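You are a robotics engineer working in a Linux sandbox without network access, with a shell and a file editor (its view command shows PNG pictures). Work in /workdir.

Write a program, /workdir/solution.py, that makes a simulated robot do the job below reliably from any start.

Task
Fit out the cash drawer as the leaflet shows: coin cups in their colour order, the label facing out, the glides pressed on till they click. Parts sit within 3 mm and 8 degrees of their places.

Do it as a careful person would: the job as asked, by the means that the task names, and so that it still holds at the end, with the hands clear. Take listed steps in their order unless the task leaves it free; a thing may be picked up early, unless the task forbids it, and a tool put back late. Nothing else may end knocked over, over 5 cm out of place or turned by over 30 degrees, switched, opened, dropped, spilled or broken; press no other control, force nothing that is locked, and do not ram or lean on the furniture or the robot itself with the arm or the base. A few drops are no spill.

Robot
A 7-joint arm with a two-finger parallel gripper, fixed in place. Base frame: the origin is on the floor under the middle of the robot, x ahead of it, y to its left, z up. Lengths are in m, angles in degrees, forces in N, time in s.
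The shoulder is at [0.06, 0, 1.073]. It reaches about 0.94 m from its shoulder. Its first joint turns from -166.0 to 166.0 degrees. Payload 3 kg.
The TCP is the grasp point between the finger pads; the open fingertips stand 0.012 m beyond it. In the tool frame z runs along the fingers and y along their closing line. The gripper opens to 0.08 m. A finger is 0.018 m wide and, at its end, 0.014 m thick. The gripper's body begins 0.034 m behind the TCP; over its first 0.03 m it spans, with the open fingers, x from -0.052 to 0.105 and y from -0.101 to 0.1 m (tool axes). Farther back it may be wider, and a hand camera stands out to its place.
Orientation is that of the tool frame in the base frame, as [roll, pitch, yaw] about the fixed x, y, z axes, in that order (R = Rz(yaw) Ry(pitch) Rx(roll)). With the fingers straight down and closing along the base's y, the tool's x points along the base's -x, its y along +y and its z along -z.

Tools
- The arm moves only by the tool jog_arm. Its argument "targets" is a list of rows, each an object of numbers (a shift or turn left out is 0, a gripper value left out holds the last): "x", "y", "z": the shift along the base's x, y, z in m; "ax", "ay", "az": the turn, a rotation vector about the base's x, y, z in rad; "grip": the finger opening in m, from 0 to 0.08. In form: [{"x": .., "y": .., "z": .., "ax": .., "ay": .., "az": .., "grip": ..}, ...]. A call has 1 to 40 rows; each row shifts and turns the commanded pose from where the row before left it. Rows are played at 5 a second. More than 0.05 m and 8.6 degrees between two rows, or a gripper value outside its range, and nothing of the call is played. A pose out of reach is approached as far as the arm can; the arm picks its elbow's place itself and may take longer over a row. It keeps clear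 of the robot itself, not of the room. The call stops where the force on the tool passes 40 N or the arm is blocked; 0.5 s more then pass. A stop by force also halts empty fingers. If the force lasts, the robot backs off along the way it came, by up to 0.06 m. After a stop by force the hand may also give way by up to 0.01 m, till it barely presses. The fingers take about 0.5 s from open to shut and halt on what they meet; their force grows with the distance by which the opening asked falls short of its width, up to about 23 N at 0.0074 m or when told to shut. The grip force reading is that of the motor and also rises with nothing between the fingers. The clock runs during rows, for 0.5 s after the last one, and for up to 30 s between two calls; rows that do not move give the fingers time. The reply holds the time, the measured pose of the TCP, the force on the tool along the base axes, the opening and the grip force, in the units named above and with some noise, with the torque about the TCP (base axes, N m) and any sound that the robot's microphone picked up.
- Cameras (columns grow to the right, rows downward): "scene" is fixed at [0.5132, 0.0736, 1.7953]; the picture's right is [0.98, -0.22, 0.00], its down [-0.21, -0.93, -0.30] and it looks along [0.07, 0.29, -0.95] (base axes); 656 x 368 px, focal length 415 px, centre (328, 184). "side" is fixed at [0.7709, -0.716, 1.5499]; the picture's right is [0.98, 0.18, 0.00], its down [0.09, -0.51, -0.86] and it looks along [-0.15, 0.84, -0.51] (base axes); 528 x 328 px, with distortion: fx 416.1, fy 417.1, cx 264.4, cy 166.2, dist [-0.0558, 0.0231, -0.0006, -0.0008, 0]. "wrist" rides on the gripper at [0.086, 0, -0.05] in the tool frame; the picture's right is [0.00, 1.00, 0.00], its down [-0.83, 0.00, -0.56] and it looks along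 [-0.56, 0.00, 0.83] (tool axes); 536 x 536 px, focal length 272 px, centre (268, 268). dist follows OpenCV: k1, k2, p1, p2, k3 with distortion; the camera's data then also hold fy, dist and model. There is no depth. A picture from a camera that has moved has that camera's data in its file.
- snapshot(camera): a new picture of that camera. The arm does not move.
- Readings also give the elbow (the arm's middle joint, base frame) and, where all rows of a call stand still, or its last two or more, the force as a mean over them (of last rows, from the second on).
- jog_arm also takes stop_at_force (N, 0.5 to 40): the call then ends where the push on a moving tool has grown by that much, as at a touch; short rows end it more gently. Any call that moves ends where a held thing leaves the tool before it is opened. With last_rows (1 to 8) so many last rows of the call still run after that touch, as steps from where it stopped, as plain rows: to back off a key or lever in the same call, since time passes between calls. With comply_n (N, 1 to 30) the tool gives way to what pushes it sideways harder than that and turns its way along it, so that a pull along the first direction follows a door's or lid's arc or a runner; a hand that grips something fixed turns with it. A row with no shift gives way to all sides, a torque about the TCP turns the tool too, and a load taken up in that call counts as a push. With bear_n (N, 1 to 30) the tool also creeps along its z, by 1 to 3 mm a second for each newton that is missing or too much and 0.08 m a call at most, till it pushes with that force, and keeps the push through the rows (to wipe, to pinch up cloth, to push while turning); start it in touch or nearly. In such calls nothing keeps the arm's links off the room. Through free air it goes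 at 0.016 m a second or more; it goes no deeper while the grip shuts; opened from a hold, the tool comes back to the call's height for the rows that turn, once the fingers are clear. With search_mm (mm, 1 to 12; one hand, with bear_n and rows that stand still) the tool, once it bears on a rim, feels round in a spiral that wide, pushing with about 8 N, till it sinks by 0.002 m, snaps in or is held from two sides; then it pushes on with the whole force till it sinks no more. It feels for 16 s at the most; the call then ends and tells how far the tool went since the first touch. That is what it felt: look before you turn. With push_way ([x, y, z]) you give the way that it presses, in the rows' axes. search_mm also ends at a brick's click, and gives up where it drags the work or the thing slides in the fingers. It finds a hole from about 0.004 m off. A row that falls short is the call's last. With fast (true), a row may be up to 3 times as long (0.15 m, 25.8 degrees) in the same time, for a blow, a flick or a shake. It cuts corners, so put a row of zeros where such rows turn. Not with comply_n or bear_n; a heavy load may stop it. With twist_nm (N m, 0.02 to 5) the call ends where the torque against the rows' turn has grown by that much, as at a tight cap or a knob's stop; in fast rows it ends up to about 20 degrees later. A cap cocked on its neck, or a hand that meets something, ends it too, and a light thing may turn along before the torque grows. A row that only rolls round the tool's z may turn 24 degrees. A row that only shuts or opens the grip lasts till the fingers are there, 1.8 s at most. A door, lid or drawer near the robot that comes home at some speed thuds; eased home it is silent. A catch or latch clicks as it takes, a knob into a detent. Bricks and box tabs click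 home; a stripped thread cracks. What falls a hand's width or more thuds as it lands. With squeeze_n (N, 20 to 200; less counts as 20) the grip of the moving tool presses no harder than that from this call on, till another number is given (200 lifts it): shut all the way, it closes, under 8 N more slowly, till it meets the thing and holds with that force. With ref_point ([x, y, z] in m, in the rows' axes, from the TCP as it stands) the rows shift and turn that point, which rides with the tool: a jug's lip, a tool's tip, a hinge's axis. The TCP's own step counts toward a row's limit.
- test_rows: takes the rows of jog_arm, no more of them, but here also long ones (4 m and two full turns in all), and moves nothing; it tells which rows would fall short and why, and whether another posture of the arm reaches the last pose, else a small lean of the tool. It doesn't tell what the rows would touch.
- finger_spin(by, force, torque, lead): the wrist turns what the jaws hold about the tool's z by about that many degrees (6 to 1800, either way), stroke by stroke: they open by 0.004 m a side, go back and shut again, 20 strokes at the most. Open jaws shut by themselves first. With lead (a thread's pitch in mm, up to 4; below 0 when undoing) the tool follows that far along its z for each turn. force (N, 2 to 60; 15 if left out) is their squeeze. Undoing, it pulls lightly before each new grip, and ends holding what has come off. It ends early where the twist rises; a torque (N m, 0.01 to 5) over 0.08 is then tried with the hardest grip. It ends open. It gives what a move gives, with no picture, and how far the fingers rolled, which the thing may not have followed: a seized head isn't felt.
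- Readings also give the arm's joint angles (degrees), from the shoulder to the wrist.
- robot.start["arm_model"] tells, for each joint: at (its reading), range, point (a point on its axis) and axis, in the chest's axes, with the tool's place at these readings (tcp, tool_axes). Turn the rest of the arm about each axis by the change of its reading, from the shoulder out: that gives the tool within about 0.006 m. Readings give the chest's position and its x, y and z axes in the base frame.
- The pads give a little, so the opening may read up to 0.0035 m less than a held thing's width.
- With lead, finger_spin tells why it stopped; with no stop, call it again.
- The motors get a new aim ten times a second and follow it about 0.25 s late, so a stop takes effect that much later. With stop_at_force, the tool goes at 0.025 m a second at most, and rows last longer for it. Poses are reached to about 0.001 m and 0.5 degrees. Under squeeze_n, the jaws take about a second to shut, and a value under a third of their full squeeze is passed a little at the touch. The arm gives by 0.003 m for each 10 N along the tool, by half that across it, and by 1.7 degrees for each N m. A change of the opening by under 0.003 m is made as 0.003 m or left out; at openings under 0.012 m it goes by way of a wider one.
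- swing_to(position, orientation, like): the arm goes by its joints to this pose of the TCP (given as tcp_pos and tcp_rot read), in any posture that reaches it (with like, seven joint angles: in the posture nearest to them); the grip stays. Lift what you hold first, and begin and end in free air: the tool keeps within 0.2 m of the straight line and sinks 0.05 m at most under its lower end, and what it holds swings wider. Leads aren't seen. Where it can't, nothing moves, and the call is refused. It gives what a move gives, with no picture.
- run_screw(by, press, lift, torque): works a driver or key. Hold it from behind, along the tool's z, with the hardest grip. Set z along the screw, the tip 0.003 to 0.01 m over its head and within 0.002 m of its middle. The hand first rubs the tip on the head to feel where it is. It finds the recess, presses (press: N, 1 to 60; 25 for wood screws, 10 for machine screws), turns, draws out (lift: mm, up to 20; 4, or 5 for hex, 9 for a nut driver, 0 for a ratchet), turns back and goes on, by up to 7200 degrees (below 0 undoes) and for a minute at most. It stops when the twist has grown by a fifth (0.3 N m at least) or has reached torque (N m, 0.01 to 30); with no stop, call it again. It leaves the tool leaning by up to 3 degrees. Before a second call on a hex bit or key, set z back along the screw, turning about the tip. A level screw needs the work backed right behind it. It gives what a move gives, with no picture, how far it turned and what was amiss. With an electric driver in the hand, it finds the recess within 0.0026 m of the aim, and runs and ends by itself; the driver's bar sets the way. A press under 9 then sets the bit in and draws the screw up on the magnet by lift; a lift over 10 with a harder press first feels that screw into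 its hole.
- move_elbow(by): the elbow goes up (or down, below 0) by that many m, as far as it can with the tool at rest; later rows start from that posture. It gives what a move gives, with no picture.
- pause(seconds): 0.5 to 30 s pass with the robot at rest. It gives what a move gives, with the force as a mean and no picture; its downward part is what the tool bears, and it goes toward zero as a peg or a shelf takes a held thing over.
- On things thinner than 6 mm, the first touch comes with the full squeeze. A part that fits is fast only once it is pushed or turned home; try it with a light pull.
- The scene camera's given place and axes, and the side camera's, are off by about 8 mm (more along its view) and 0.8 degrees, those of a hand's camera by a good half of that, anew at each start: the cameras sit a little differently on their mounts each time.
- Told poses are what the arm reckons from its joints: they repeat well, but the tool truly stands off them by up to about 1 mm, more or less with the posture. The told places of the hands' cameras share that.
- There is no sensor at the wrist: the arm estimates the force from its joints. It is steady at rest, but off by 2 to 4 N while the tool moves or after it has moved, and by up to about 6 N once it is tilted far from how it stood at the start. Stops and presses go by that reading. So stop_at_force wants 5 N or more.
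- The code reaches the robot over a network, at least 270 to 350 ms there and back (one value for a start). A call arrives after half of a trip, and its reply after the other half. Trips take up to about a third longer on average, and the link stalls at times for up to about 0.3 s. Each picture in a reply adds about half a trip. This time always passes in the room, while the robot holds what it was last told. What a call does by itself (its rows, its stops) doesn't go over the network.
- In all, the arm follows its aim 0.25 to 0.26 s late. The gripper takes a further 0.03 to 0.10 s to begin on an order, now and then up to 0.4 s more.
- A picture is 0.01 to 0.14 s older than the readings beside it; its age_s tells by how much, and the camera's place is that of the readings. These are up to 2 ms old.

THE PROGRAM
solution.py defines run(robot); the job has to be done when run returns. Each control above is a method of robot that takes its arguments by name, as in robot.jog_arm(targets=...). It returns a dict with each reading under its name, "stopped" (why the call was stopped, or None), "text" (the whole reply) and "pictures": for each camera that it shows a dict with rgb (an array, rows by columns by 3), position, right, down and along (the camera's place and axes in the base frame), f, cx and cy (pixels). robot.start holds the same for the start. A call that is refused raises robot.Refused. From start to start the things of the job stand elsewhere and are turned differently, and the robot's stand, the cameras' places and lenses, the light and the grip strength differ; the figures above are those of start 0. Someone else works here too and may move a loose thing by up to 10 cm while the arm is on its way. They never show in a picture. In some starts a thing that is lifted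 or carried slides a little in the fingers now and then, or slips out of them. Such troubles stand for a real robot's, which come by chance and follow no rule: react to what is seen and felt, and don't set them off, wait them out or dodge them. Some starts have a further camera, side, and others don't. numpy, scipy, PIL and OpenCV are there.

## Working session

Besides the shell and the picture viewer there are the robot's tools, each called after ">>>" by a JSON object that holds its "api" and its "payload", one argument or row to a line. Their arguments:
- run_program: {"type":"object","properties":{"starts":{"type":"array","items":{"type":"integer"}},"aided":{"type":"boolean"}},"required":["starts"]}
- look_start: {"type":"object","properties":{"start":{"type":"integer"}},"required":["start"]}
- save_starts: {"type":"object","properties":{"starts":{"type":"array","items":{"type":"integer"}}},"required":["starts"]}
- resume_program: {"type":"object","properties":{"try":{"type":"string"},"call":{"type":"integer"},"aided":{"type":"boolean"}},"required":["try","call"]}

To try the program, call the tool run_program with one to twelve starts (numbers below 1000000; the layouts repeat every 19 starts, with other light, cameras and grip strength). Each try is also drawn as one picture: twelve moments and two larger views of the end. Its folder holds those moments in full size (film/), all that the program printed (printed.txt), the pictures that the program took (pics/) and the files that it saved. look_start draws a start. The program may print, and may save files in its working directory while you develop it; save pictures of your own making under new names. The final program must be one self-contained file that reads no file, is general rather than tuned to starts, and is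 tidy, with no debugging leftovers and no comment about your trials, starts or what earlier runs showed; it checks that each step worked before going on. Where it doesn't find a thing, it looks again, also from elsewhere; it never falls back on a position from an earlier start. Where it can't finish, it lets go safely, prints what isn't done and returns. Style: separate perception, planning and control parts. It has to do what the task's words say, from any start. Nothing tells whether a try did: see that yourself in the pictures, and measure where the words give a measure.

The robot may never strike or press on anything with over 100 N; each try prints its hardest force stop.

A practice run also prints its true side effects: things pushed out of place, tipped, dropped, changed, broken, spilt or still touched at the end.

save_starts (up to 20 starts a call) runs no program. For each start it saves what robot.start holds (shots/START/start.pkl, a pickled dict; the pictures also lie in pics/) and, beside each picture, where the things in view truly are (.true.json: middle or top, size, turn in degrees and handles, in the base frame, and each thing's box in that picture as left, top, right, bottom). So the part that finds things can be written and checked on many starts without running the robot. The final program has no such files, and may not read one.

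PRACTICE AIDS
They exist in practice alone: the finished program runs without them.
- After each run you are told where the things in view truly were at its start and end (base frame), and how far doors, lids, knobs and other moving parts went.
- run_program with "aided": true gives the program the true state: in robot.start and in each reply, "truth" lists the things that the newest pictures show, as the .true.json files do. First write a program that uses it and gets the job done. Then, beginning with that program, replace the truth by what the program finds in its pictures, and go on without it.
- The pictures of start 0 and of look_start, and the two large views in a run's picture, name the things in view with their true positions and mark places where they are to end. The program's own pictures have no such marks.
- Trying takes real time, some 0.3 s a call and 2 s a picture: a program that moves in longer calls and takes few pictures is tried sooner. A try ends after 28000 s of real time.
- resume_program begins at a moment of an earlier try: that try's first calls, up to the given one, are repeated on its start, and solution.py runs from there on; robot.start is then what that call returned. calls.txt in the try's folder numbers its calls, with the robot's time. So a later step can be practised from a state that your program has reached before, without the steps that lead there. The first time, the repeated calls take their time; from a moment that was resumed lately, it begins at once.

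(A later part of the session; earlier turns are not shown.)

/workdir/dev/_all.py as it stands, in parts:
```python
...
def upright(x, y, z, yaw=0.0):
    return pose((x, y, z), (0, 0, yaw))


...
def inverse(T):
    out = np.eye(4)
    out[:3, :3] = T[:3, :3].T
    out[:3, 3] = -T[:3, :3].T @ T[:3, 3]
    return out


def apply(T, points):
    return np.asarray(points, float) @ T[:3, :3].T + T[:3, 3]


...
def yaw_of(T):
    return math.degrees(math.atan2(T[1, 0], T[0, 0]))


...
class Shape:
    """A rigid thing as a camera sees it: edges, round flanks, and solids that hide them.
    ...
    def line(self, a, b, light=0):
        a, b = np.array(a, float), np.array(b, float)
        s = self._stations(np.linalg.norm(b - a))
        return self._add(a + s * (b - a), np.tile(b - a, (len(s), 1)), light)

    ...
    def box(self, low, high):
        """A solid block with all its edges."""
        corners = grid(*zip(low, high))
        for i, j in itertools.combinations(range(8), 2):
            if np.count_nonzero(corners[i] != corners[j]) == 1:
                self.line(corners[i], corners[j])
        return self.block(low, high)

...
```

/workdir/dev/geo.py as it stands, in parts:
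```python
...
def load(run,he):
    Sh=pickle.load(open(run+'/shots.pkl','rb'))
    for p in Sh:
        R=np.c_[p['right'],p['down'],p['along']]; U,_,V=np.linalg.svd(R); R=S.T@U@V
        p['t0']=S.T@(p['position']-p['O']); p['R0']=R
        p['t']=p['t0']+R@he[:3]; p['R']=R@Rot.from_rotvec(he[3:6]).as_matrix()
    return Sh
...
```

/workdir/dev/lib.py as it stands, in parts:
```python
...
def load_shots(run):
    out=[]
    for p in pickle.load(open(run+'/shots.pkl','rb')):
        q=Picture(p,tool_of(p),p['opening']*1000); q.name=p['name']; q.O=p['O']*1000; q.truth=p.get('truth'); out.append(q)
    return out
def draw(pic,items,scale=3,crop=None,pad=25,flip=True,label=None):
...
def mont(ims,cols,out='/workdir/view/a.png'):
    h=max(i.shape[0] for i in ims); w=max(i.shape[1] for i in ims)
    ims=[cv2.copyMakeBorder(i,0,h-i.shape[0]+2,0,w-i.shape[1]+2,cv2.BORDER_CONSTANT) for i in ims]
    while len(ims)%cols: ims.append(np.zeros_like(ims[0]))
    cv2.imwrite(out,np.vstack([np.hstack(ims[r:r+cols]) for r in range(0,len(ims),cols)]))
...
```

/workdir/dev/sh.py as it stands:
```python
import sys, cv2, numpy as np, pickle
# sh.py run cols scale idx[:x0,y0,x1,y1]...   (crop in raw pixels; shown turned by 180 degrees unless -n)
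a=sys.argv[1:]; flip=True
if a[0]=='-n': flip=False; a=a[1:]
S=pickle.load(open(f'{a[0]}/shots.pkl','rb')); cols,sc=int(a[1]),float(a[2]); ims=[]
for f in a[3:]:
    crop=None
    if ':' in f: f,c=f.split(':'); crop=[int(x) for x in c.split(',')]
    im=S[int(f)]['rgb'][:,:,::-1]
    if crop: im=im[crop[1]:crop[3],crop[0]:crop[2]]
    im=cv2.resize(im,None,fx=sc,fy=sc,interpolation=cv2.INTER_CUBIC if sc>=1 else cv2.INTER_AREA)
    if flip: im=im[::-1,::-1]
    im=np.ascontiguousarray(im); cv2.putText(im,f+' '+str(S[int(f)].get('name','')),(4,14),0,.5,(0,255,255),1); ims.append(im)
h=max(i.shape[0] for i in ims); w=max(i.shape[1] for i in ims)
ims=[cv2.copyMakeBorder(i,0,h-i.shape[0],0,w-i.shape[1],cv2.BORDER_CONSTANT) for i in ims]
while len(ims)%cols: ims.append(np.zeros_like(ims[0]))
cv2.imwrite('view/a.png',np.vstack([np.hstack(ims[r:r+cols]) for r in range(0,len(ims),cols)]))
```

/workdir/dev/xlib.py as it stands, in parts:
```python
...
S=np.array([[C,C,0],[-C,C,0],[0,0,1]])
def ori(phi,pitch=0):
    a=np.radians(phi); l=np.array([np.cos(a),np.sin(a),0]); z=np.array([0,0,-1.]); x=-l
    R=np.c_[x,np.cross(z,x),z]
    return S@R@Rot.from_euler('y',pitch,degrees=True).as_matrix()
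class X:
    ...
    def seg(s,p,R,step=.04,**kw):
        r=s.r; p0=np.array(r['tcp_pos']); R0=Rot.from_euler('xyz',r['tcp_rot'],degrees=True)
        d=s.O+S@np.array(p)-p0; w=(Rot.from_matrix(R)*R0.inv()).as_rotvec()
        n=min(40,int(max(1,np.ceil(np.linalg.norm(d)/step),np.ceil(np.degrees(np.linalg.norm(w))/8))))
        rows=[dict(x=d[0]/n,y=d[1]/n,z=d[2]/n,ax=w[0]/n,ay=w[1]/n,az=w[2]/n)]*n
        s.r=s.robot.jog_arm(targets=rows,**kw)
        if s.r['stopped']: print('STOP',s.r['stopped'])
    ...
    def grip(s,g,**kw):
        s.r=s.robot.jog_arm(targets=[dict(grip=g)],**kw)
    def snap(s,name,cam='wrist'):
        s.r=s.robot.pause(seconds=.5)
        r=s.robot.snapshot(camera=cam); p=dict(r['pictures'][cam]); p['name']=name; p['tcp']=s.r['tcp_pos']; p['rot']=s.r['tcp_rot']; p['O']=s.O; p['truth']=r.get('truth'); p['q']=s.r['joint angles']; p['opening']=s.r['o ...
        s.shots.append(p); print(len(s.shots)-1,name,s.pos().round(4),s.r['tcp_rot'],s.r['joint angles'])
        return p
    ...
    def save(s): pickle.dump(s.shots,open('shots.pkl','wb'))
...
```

View /workdir/view/a.png

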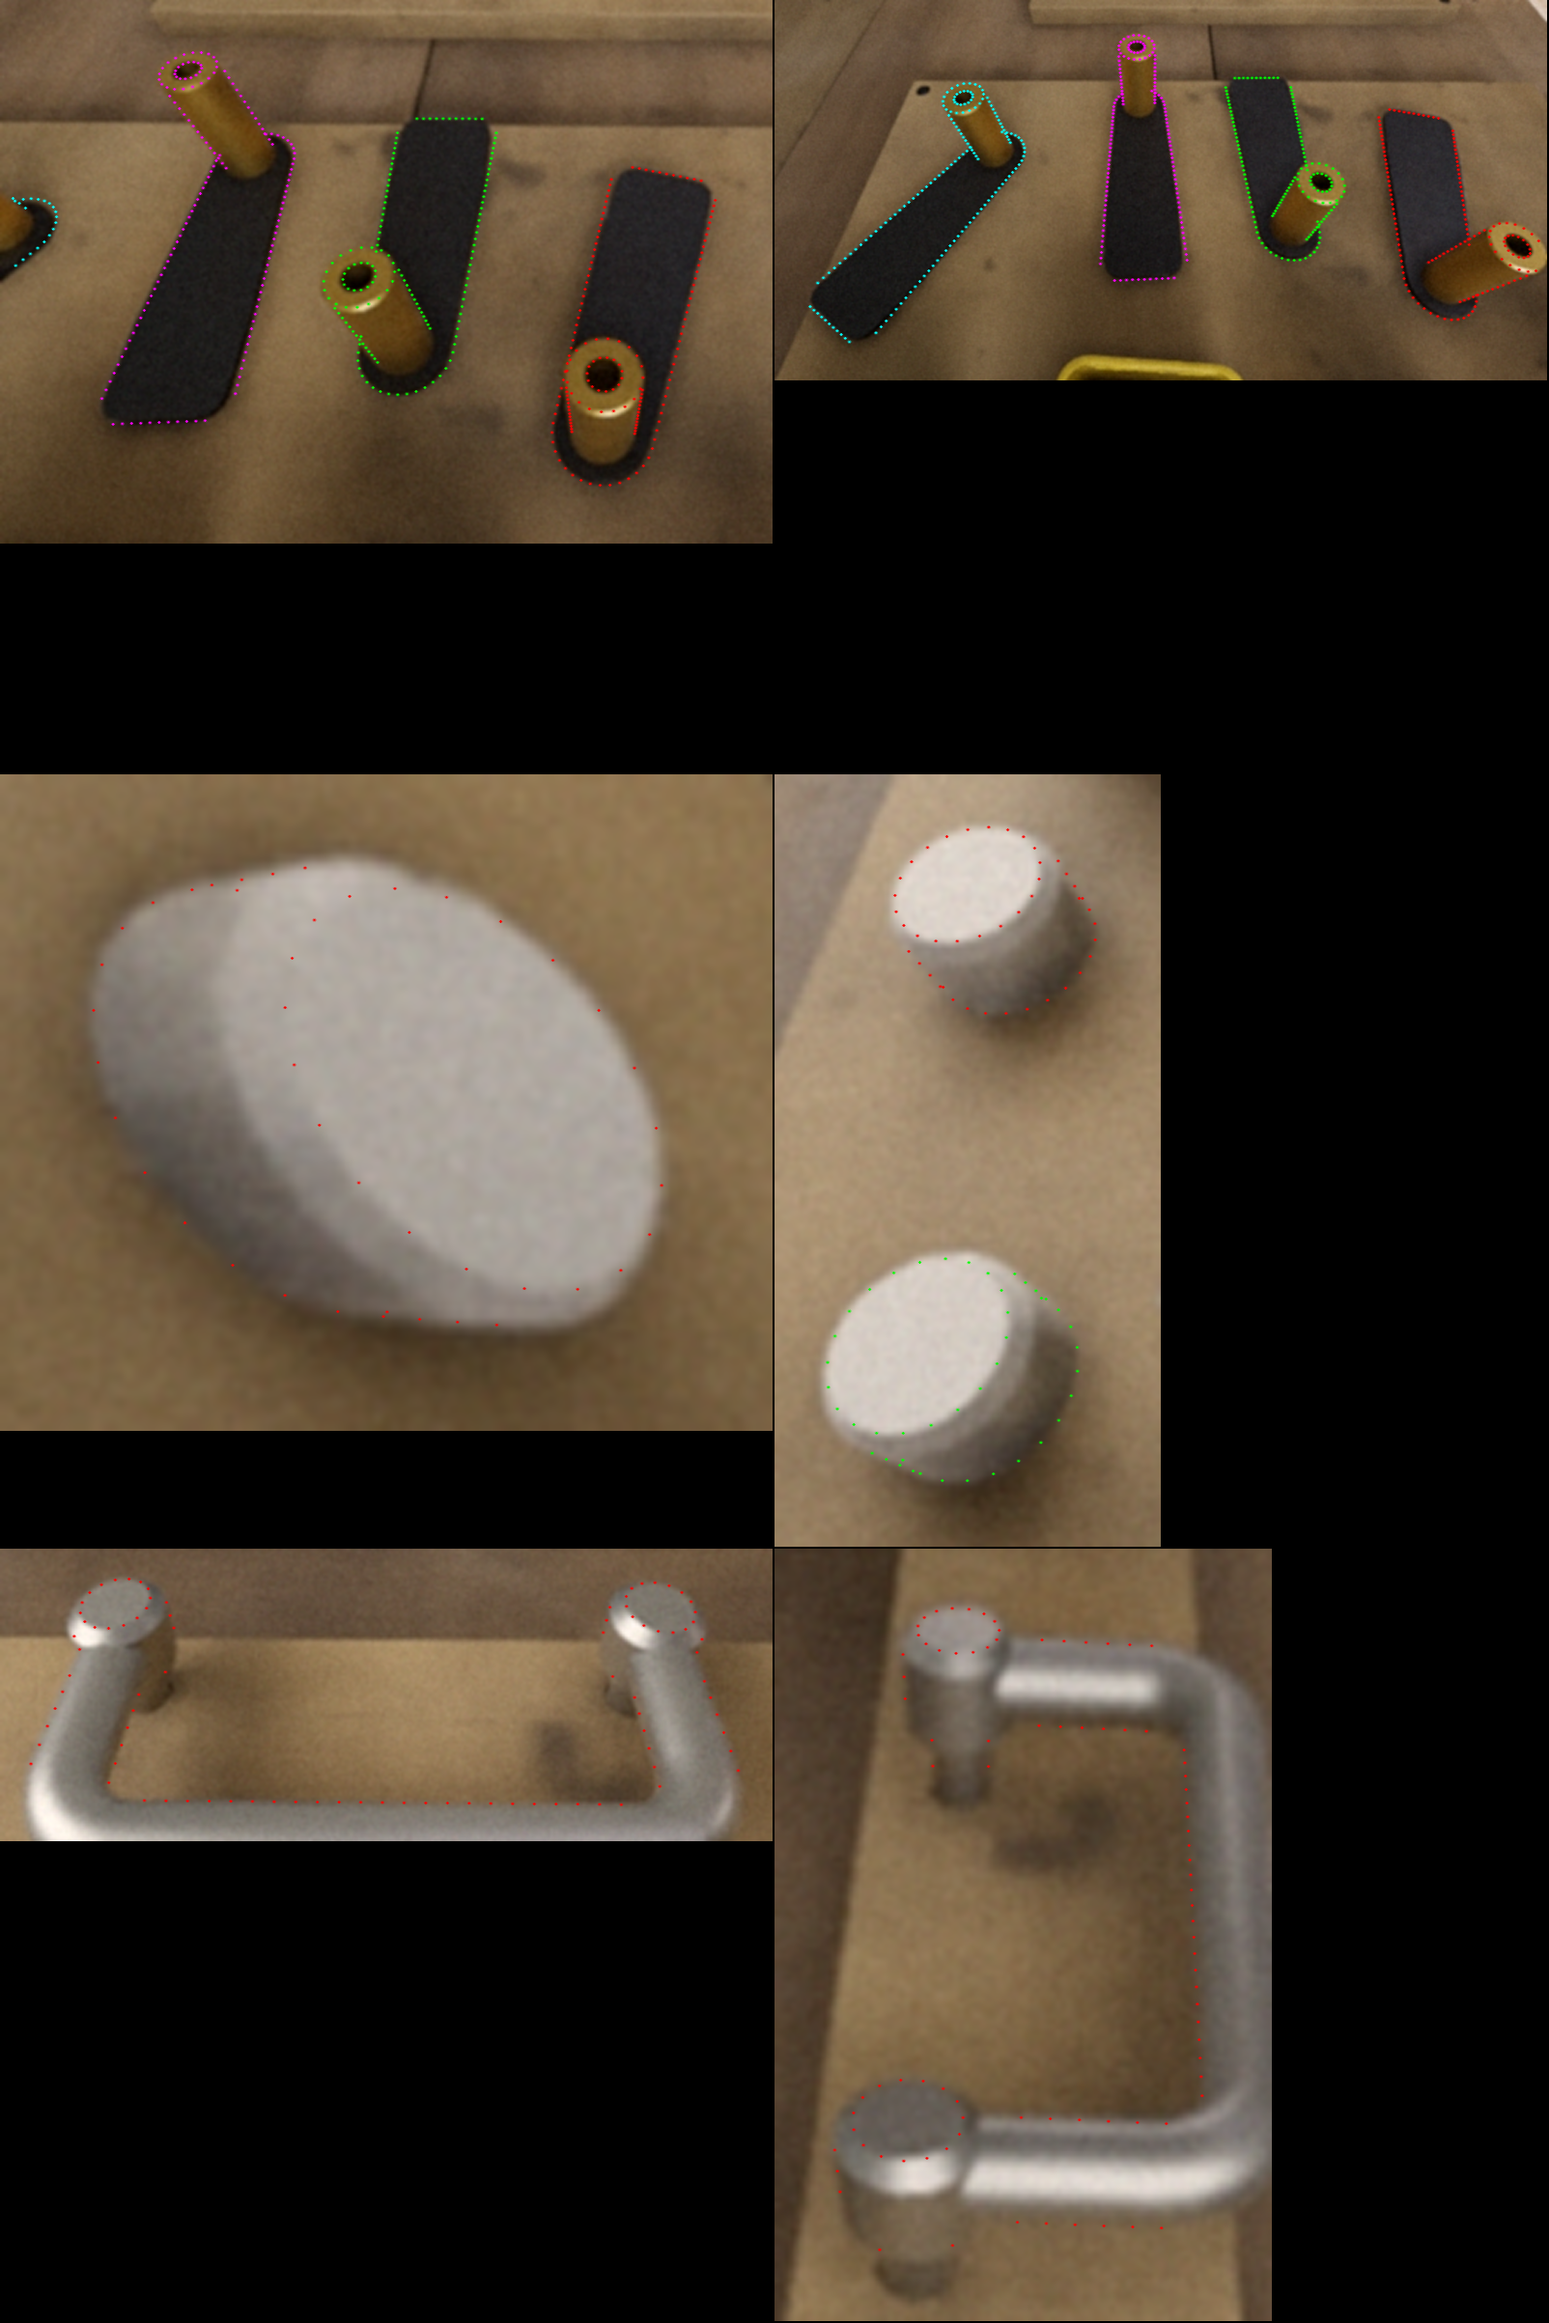

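```bash
cd /workdir && cat > dev/r1.py <<'E'
from lib import *
import json
s=pickle.load(open('shots/0/start.pkl','rb'))
print({k:v for k,v in s.items() if k not in('pictures','text','truth')})
for k in range(19):
    s=pickle.load(open(f'shots/{k}/start.pkl','rb'))
    T={}
    for f in glob.glob(f'shots/{k}/pics/*.true.json'):
        for t in json.load(open(f))['things']: T[(t['name'],tuple(t['centre']))]=t
    T=list(T.values())
    ref=[t for t in T if t['name']=='drawer pull']
    c=np.array(ref[0]['centre'])*1000
    D=upright(c[0],c[1],740,-45)@upright(0,200.4,0)
    sh=np.array(s['chest position'])*1000+[60,0,0]
    out=[]
    for t in T:
        P=upright(t['centre'][0]*1000,t['centre'][1]*1000,752,t['yaw'])
        if 'weight' in t['name']: P=P@upright(0,32.5,0); 
        if 'weight' in t['name'] or 'cup' in t['name'] or 'glide' in t['name']:
            L=inverse(D)@P; out.append(f"{t['name'][0] if 'cup' in t['name'] else t['name'].split()[1][0].upper()}({L[0,3]:.0f},{L[1,3]:.0f},{yaw_of(L):.0f})r{np.hypot(*(P[:2,3]-sh[:2])):.0f}")
    print(k,sh.round(),apply(inverse(D),sh).round(),np.array(s['tcp_pos']),' '.join(sorted(out)))
E
python dev/r1.py; ls runs/004_start0 runs/004_start0/film
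```

```text
{'stopped': None, 'clock': 0.0, 'tcp_pos': [0.2543, 0.4251, 1.0875], 'tcp_rot': [-180.0, 0.0, -179.9], 'force': [0.0, 0.0, 0.0], 'wrist_torque': [0.0, 0.0, 0.0], 'opening': 0.0799, 'finger_force': 0.1, 'joint angles': [64.9, -14.4, 0.5, 132.1, 0.1, 62.4, 65.2], 'elbow': [0.0598, 0.001, 1.3999], 'chest position': [0.0001, -0.0002, 1.073], 'chest axes': [[1.0, 0.0, 0.0], [0.0, 1.0, 0.0], [0.0, 0.0, 1.0]], 'arm_model': {'at': [64.87, -14.41, 0.54, 132.06, 0.13, 62.39, 65.23], 'range': [[-164.0, 164.0], [-99.0, 99.0], [-164.0, 164.0], [6.0, 174.0], [-164.0, 164.0], [-33.0, 179.0], [-209.0, 119.0]], 'point': [[0.06, 0.0, 0.0], [0.06, 0.0, 0.0], [0.0266, -0.0712, 0.3061], [0.0598, 0.0015, 0.3266], [0.2177, 0.3454, 0.2215], [0.2177, 0.3454, 0.2215], [0.2544, 0.4253, 0.1144]], 'axis': [[0.0, 0.0, 1.0], [-0.9053, 0.4247, 0.0], [-0.1057, -0.2253, 0.9685], [-0.9092, 0.4165, -0.0023], [0.3699, 0.8049, -0.4641], [-0.9087, 0.4174, -0.0003], [0.0, -0.0008, -1.0]], 'slides': [False, False, False, False, False, False, False], 'tcp': [0.2544, 0.4252, 0.0144], 'tool_axes': [[-1.0, -0.0017, 0.0], [-0.0017, 1.0, -0.0008], [0.0, -0.0008, -1.0]]}}
0 [  60.   -0. 1073.] [ -68. -715.  333.] [0.25 0.43 1.09] G(-368,-163,37)r629 W(304,-123,76)r700 W(323,-74,91)r751 W(356,40,-121)r866 W(382,-18,-88)r829 b(239,-89,-10)r698 g(233,47,1)r820 r(238,-166,0)r628 y(247,-23,-3)r760
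1 [  60.    0. 1073.] [ -18. -665.  333.] [0.46 0.22 1.04] G(-364,-118,-128)r648 W(284,-164,95)r585 W(303,-37,93)r705 W(305,53,90)r787 W(306,-92,83)r658 b(243,-104,-1)r618 g(234,62,-8)r769 r(223,-176,6)r545 y(238,-20,0)r694
2 [  60.    0. 1073.] [-118. -665.  333.] [0.34 0.44 1.04] G(-375,-90,-110)r629 W(296,-39,88)r751 W(299,-209,112)r618 W(354,83,-38)r884 W(363,-103,-102)r740 b(238,-93,0)r674 g(230,62,-168)r806 r(234,-163,6)r613 y(235,-19,0)r736
3 [  60.    0. 1073.] [ -68. -615.  333.] [0.14 0.5  1.06] G(-371,-153,16)r552 W(283,-152,87)r581 W(297,-102,94)r629 W(299,37,87)r748 W(305,-11,86)r710 b(231,-87,-9)r607 g(240,50,-1)r733 r(216,-163,99)r533 y(238,-20,0)r669
4 [  60.   -0. 1073.] [ -18. -565.  333.] [0.47 0.18 1.06] G(-375,-35,143)r639 W(291,-85,94)r571 W(300,-154,85)r520 W(304,53,90)r697 W(314,-29,112)r631 b(217,-94,175)r527 g(237,52,0)r668 r(238,-166,0)r474 y(228,-18,10)r600
5 [  60.    0. 1073.] [ -69. -515.  333.] [0.4  0.4  1.02] G(-380,-92,23)r525 W(301,-92,80)r562 W(301,51,86)r676 W(304,-25,97)r615 W(341,-151,15)r548 b(233,-107,-4)r508 g(237,52,0)r644 r(260,-176,166)r472 y(232,-17,1)r582
6 [  60.    0. 1073.] [ -19. -715.  333.] [0.35 0.33 1.07] G(-370,-63,-78)r741 W(296,-15,87)r768 W(301,-101,87)r692 W(302,32,105)r813 W(303,-166,96)r637 b(239,-99,0)r668 g(237,52,0)r809 r(238,-166,0)r606 y(233,-10,2)r748
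7 [  60.    0. 1073.] [ -68. -565.  333.] [0.44 0.21 1.02] G(-366,-118,71)r537 W(272,-27,101)r637 W(302,-166,88)r544 W(305,52,90)r721 W(367,-108,-95)r631 b(238,-94,0)r562 g(238,53,0)r689 r(240,-155,3)r513 y(217,-23,100)r613
8 [  60.    0. 1073.] [ -18. -615.  333.] [0.07 0.45 1.09] G(-380,-121,66)r612 W(296,-42,87)r653 W(298,-92,85)r611 W(301,-148,68)r566 W(324,7,-163)r710 b(232,-86,-16)r585 g(238,53,0)r715 r(238,-166,0)r516 y(232,-11,5)r654
9 [  60.   -0. 1073.] [ -68. -665.  333.] [ 0.5  -0.05  1.01] G(-369,-11,-37)r720 W(294,-149,10)r631 W(298,-13,91)r748 W(298,-77,80)r693 W(356,68,-60)r847 b(237,-94,0)r648 g(228,44,3)r769 r(221,-172,83)r571 y(237,-20,0)r714
10 [  60.   -0. 1073.] [ -18. -565.  333.] [0.39 0.34 1.03] G(-288,-195,91)r459 W(297,1,89)r648 W(299,-111,95)r555 W(303,58,89)r701 W(314,-164,97)r521 b(227,-105,-4)r522 g(237,52,0)r668 r(242,-183,-116)r462 y(238,-31,6)r593
11 [  60.    0. 1073.] [ -18. -615.  333.] [0.36 0.32 1.08] G(-265,-190,-64)r491 W(299,55,87)r741 W(301,-2,94)r691 W(322,-69,79)r643 W(358,-194,-139)r565 b(225,-104,3)r566 g(238,53,0)r715 r(209,-195,144)r478 y(243,-16,4)r653
12 [  60.    0. 1073.] [ -18. -665.  333.] [ 0.42 -0.01  1.08] G(-357,-16,106)r732 W(302,61,90)r793 W(303,-77,90)r669 W(306,-18,97)r723 W(345,-201,179)r589 b(243,-89,-6)r632 g(237,49,-1)r758 r(257,-161,15)r574 y(243,-16,5)r699
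13 [  60.    0. 1073.] [  32. -615.  333.] [0.08 0.54 1.01] G(-245,-198,77)r501 W(286,-149,36)r531 W(291,-6,83)r662 W(304,-97,85)r585 W(393,41,-90)r750 b(238,-94,0)r560 g(237,52,0)r698 r(227,-163,95)r493 y(226,-23,-46)r623
14 [  60.    0. 1073.] [ -68. -565.  333.] [ 0.43 -0.03  0.99] G(-363,-67,-11)r579 W(305,-42,100)r642 W(308,-168,91)r547 W(330,66,60)r746 W(365,-112,-96)r627 b(228,-99,-3)r552 g(239,39,-2)r677 r(233,-181,-32)r488 y(224,-26,1)r613
15 [  60.    0. 1073.] [-118. -714.  333.] [0.46 0.01 1.1 ] G(-261,-177,-95)r556 W(303,-170,98)r688 W(304,-93,90)r751 W(305,53,90)r876 W(376,-45,-145)r831 b(230,-91,9)r714 g(238,53,0)r845 r(238,-166,0)r653 y(232,-19,-4)r778
16 [  60.    0. 1073.] [ -68. -615.  333.] [0.24 0.43 1.05] G(-227,-197,139)r447 W(296,36,92)r745 W(300,-72,91)r655 W(302,-13,90)r706 W(319,-202,159)r566 b(233,-84,-6)r610 g(238,53,0)r734 r(250,-161,9)r554 y(244,-17,3)r674
17 [  60.   -0. 1073.] [ -68. -615.  333.] [0.26 0.41 1.05] G(-375,-19,129)r671 W(297,57,87)r765 W(301,-141,89)r600 W(305,-94,90)r641 W(375,-46,-126)r721 b(232,-80,15)r613 g(238,53,0)r734 r(233,-166,2)r540 y(229,-12,2)r672
18 [  60.    0. 1073.] [-118. -615.  333.] [ 0.44 -0.08  1.05] G(-376,-166,-24)r518 W(295,-25,86)r721 W(297,-80,83)r677 W(298,-171,88)r609 W(302,42,73)r780 b(235,-84,-5)r638 g(234,46,4)r750 r(232,-161,6)r574 y(231,-18,5)r692
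runs/004_start0:
calls.txt
film
film.png
pics
printed.txt
shots.pkl
solution.py

runs/004_start0/film:
00_0s.png
01_13s.png
02_32s.png
03_45s.png
04_57s.png
05_74s.png
06_87s.png
07_107s.png
08_121s.png
09_137s.png
10_161s.png
11_177s.png
```

```bash
cd /workdir && python - <<'E'
import cv2,numpy as np,glob
fs=sorted(glob.glob('runs/004_start0/film/*.png'))
print(cv2.imread(fs[0]).shape)
ims=[cv2.imread(f) for f in fs[1:12:2]]
cv2.imwrite('view/a.png',np.vstack([np.hstack(ims[i:i+2]) for i in (0,2,4)]))
E
```

```text
(400, 640, 3)
```

View /workdir/view/a.png

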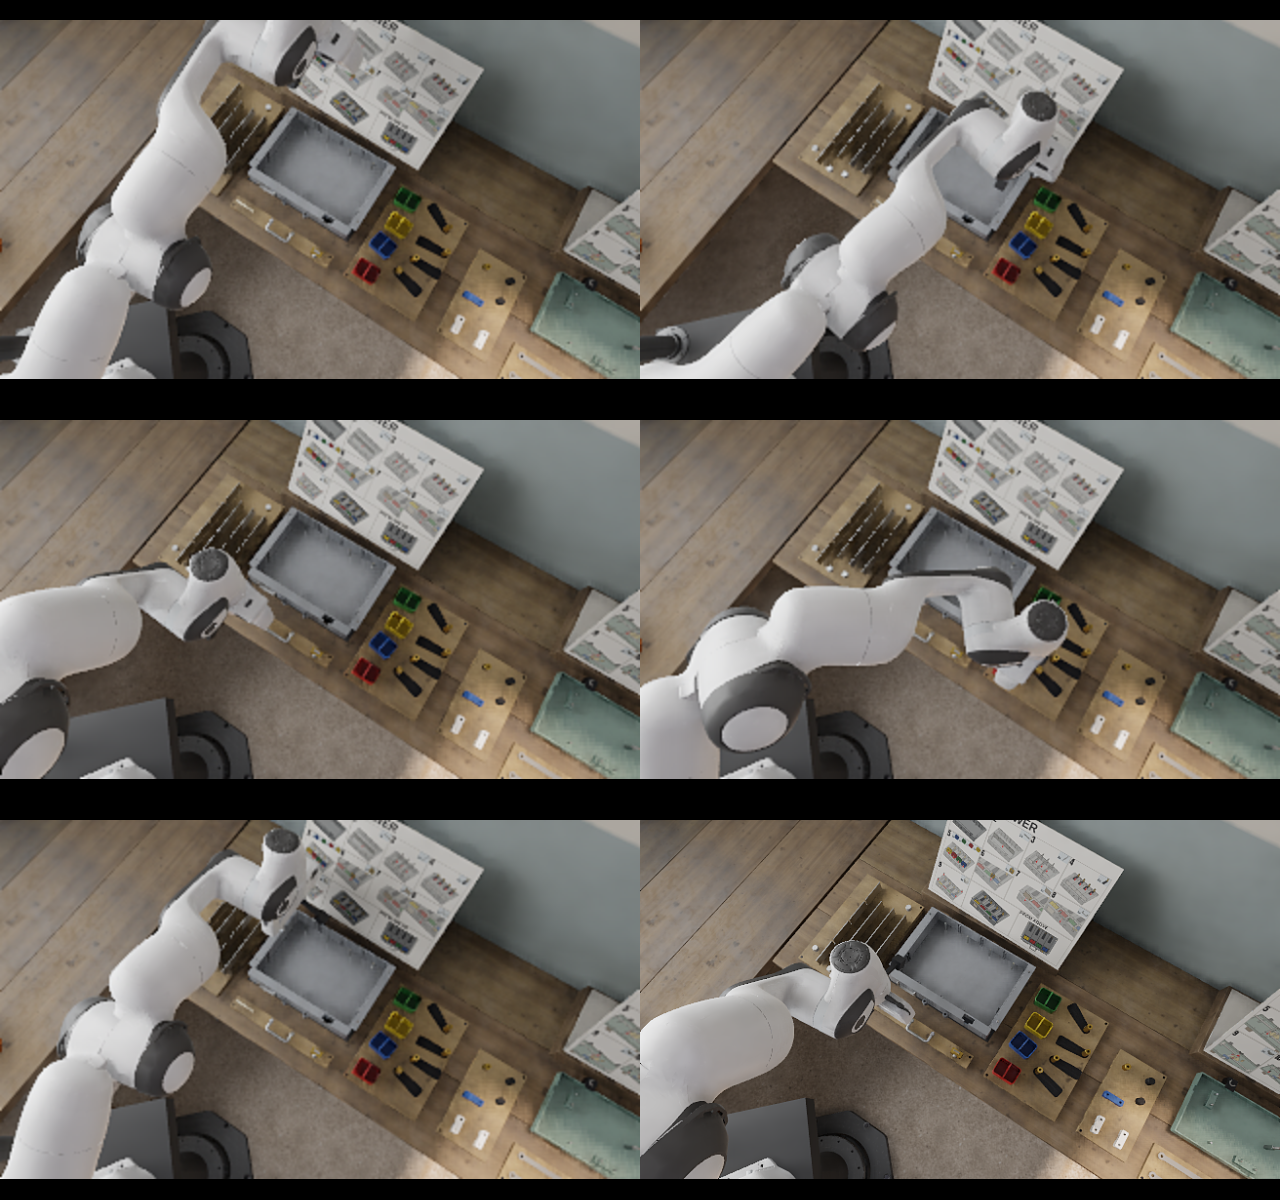

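```bash
cd /workdir && cp dev/xlib.py solution.py && cat >> solution.py <<'E'
def run(robot):
    x=X(robot,(0,0,0))
    def to(p,R):
        x.seg(S.T@np.array(p),R)
    to((.5,.1,1.2),ori(45)); 
    to((.66,-.33,1.22),ori(45)); x.snap('a','side')
    to((.66,-.33,1.22),ori(145)); x.snap('b','side')
    to((.66,-.33,1.22),ori(55)); x.snap('c','side')
    Rt=Rot.from_rotvec(np.radians(-31)*np.array([.98,.18,0])).as_matrix()
    to((.66,-.33,1.22),Rt@ori(55)); x.snap('d','side')
    x.grip(.02); x.snap('e','side')
    to((.66,-.33,1.22),Rt@ori(145)); x.snap('f','side')
    to((.66,-.33,1.22),Rt@ori(-35)); x.snap('g','side')
    x.save()
E
```

```text
(no output)
```

>>> {"api": "run_program", "payload": {
  "starts": [0],
  "aided": true
}}

```text
start 0: the program ran to its end; ended at 36 s after 22 calls; force stops 0; side effects: none; picture: runs/008_start0/film.png
truly, at the start (base frame, m): long divider middle [0.342, 0.655, 0.767], turned 45.0 degrees; cross divider middle [0.425, 0.569, 0.767], turned 45.0 degrees; cross divider middle [0.397, 0.598, 0.767], turned 45.0 degrees; cross divider middle [0.368, 0.626, 0.767], turned 45.0 degrees; yellow coin cup middle [0.772, 0.267, 0.775], turned -48.0 degrees; note weight middle [0.759, 0.128, 0.77], turned 31.0 degrees; red coin cup middle [0.664, 0.172, 0.775], turned -45.0 degrees; note weight middle [0.813, 0.154, 0.77], turned 46.0 degrees; green coin cup middle [0.812, 0.326, 0.775], turned -44.0 degrees; note weight middle [0.847, 0.197, 0.77], turned -133.0 degrees; blue coin cup middle [0.72, 0.226, 0.775], turned -55.0 degrees; note weight middle [0.886, 0.266, 0.77], turned -166.0 degrees; drawer lock middle [0.552, 0.241, 0.767], turned -45.0 degrees; drawer pull middle [0.472,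 0.316, 0.759], turned -45.0 degrees; cash label middle [0.398, 0.398, 0.764], turned -45.0 degrees; drawer glide middle [0.238, 0.603, 0.764], turned -8.0 degrees
truly, at the end (base frame, m): long divider middle [0.342, 0.655, 0.767], turned 45.0 degrees; cross divider middle [0.425, 0.569, 0.767], turned 45.0 degrees; cross divider middle [0.397, 0.598, 0.767], turned 45.0 degrees; cross divider middle [0.368, 0.626, 0.767], turned 45.0 degrees; yellow coin cup middle [0.772, 0.267, 0.775], turned -48.0 degrees; note weight middle [0.759, 0.128, 0.77], turned 31.0 degrees; red coin cup middle [0.664, 0.172, 0.775], turned -45.0 degrees; note weight middle [0.813, 0.154, 0.77], turned 46.0 degrees; green coin cup middle [0.812, 0.326, 0.775], turned -44.0 degrees; note weight middle [0.847, 0.197, 0.77], turned -133.0 degrees; blue coin cup middle [0.72, 0.226, 0.775], turned -55.0 degrees; note weight middle [0.886, 0.266, 0.77], turned -166.0 degrees; drawer lock middle [0.552, 0.241, 0.767], turned -45.0 degrees; drawer pull middle [0.472, 0.316, 0.759], turned -45.0 degrees; cash label middle [0.398, 0.398, 0.764], turned -45.0 degrees; drawer glide middle [0.238, 0.603, 0.764], turned -8.0 degrees
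0 a [0.6999 0.2338 1.2199] [179.9, 0.0, -179.9] [0.7, 35.9, -51.6, 56.3, 27.7, 98.4, -40.6]
1 b [0.7004 0.2343 1.2197] [-180.0, 0.2, -80.4] [-5.1, 32.7, -39.7, 56.4, 20.5, 96.9, -137.1]
2 c [0.6993 0.2328 1.2198] [-179.7, -0.2, -169.9] [1.2, 35.6, -51.8, 57.1, 27.1, 97.9, -50.7]
3 d [0.7005 0.2335 1.2197] [-149.0, 0.4, -170.1] [33.8, 25.9, -70.5, 89.3, 1.5, 60.0, -40.3]
4 e [0.7005 0.2335 1.2197] [-149.0, 0.4, -170.1] [33.8, 25.9, -70.5, 89.3, 1.5, 60.0, -40.3]
5 f [0.7003 0.2333 1.2196] [179.9, -31.1, -79.7] [22.8, 18.2, -53.9, 89.0, -11.0, 60.9, -123.7]
6 g [0.6998 0.2326 1.2195] [151.0, 11.6, 30.1] [-80.9, 53.9, 99.6, 84.1, -85.8, 99.6, -208.9]
```

```bash
cd /workdir && cat > dev/h1.py <<'E'
from lib import *
Sh=load_shots('runs/008_start0'); ims=[]
for i in (1,3,4,5):
    p=Sh[i]; T=p.tool; p.blockers=[]
    s=Shape(4).box((-52,-101,-64),(105,100,-34)); s.solids=[]; s.line((0,0,-200),(0,0,12)).line((0,-40,0),(0,40,0)).line((-40,0,0),(40,0,0))
    ims.append(draw(p,[(s,T)],scale=780,flip=False,pad=30))
mont(ims,2)
E
python dev/h1.py
```

```text
(no output)
```

View /workdir/view/a.png

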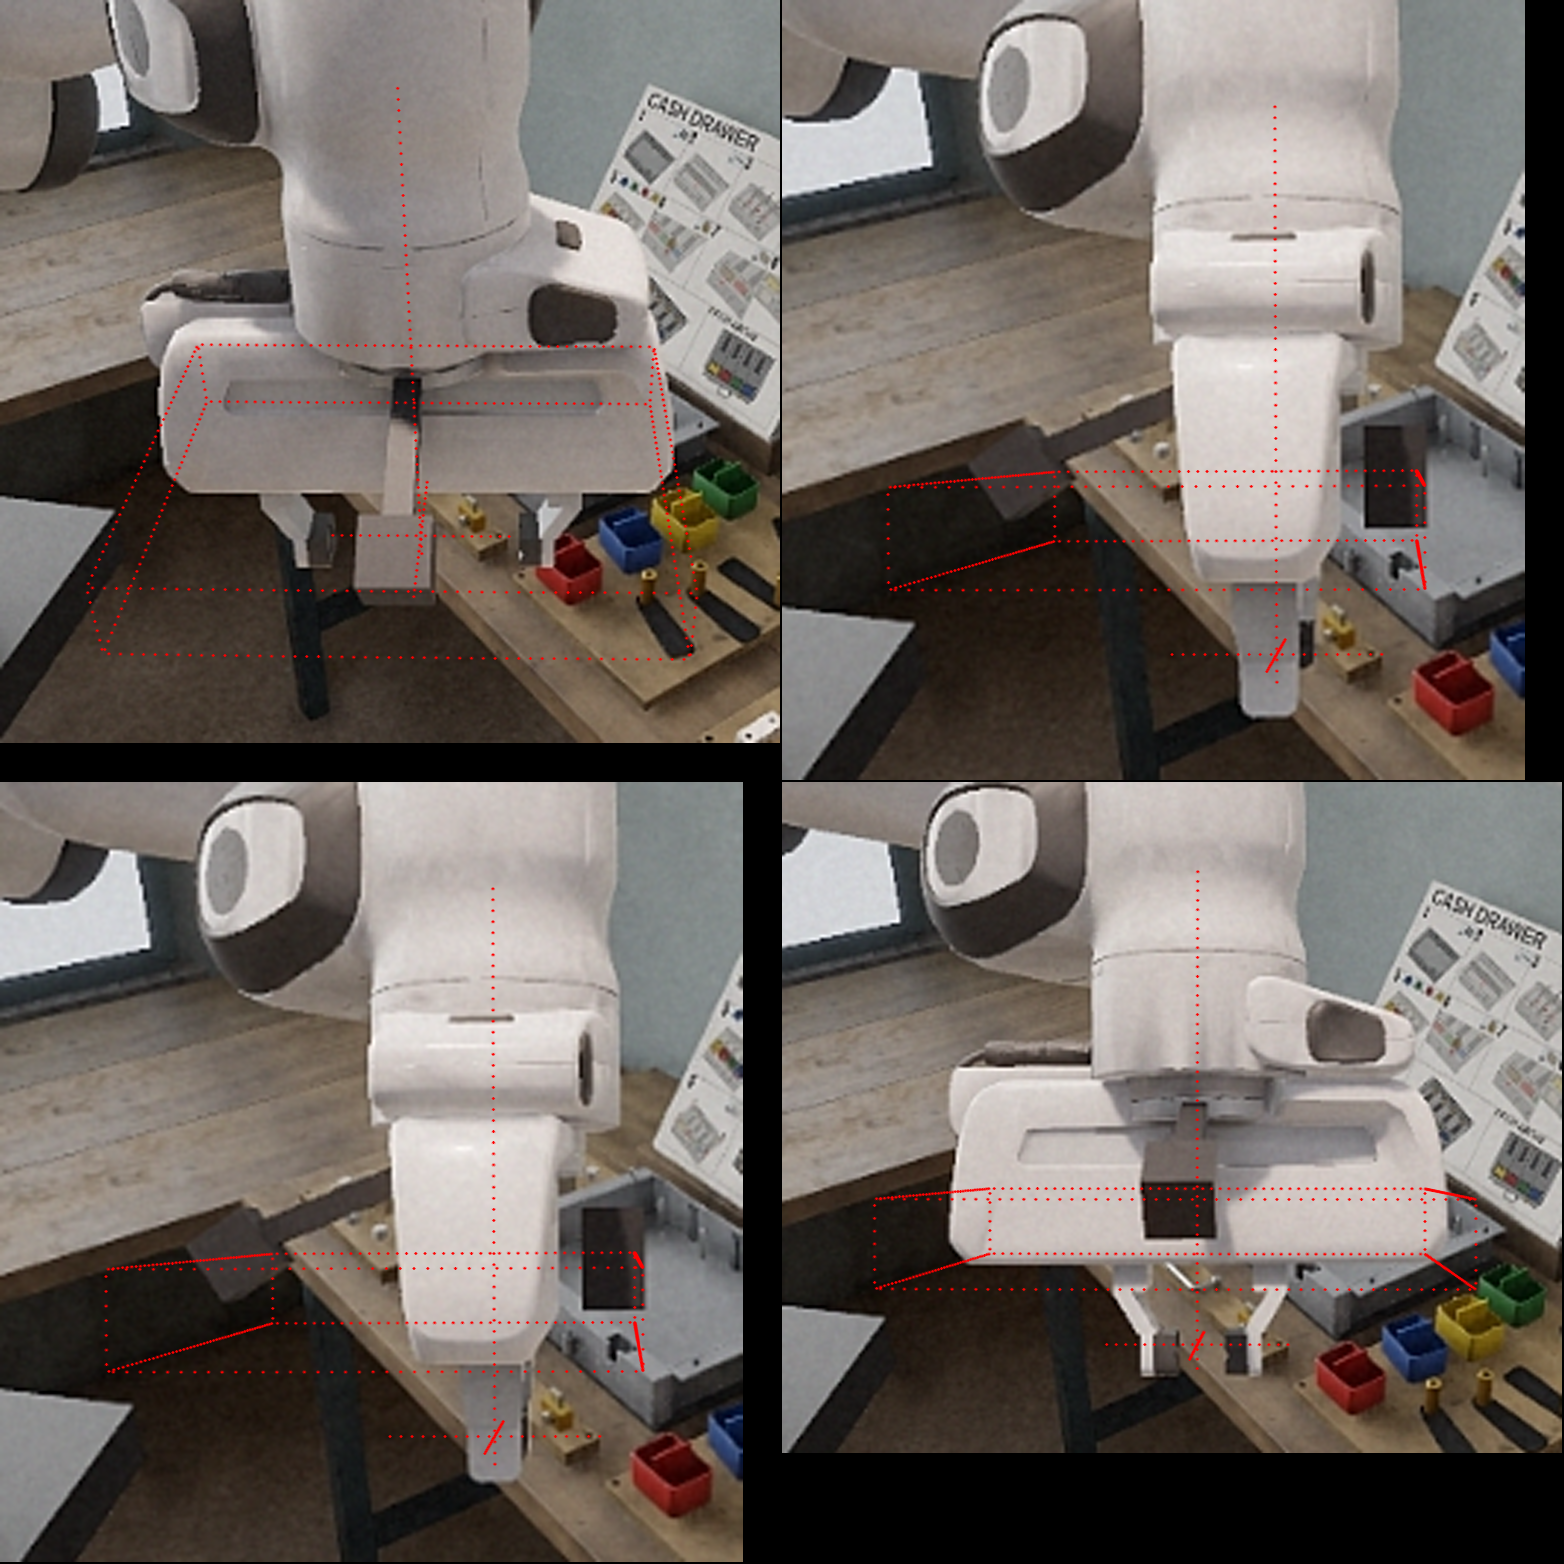

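```bash
cd /workdir
python dev/sh.py runs/005_start0 4 .75 1 2 3 4 5 6 7 8 9 10 11 12
```

```text
(no output)
```

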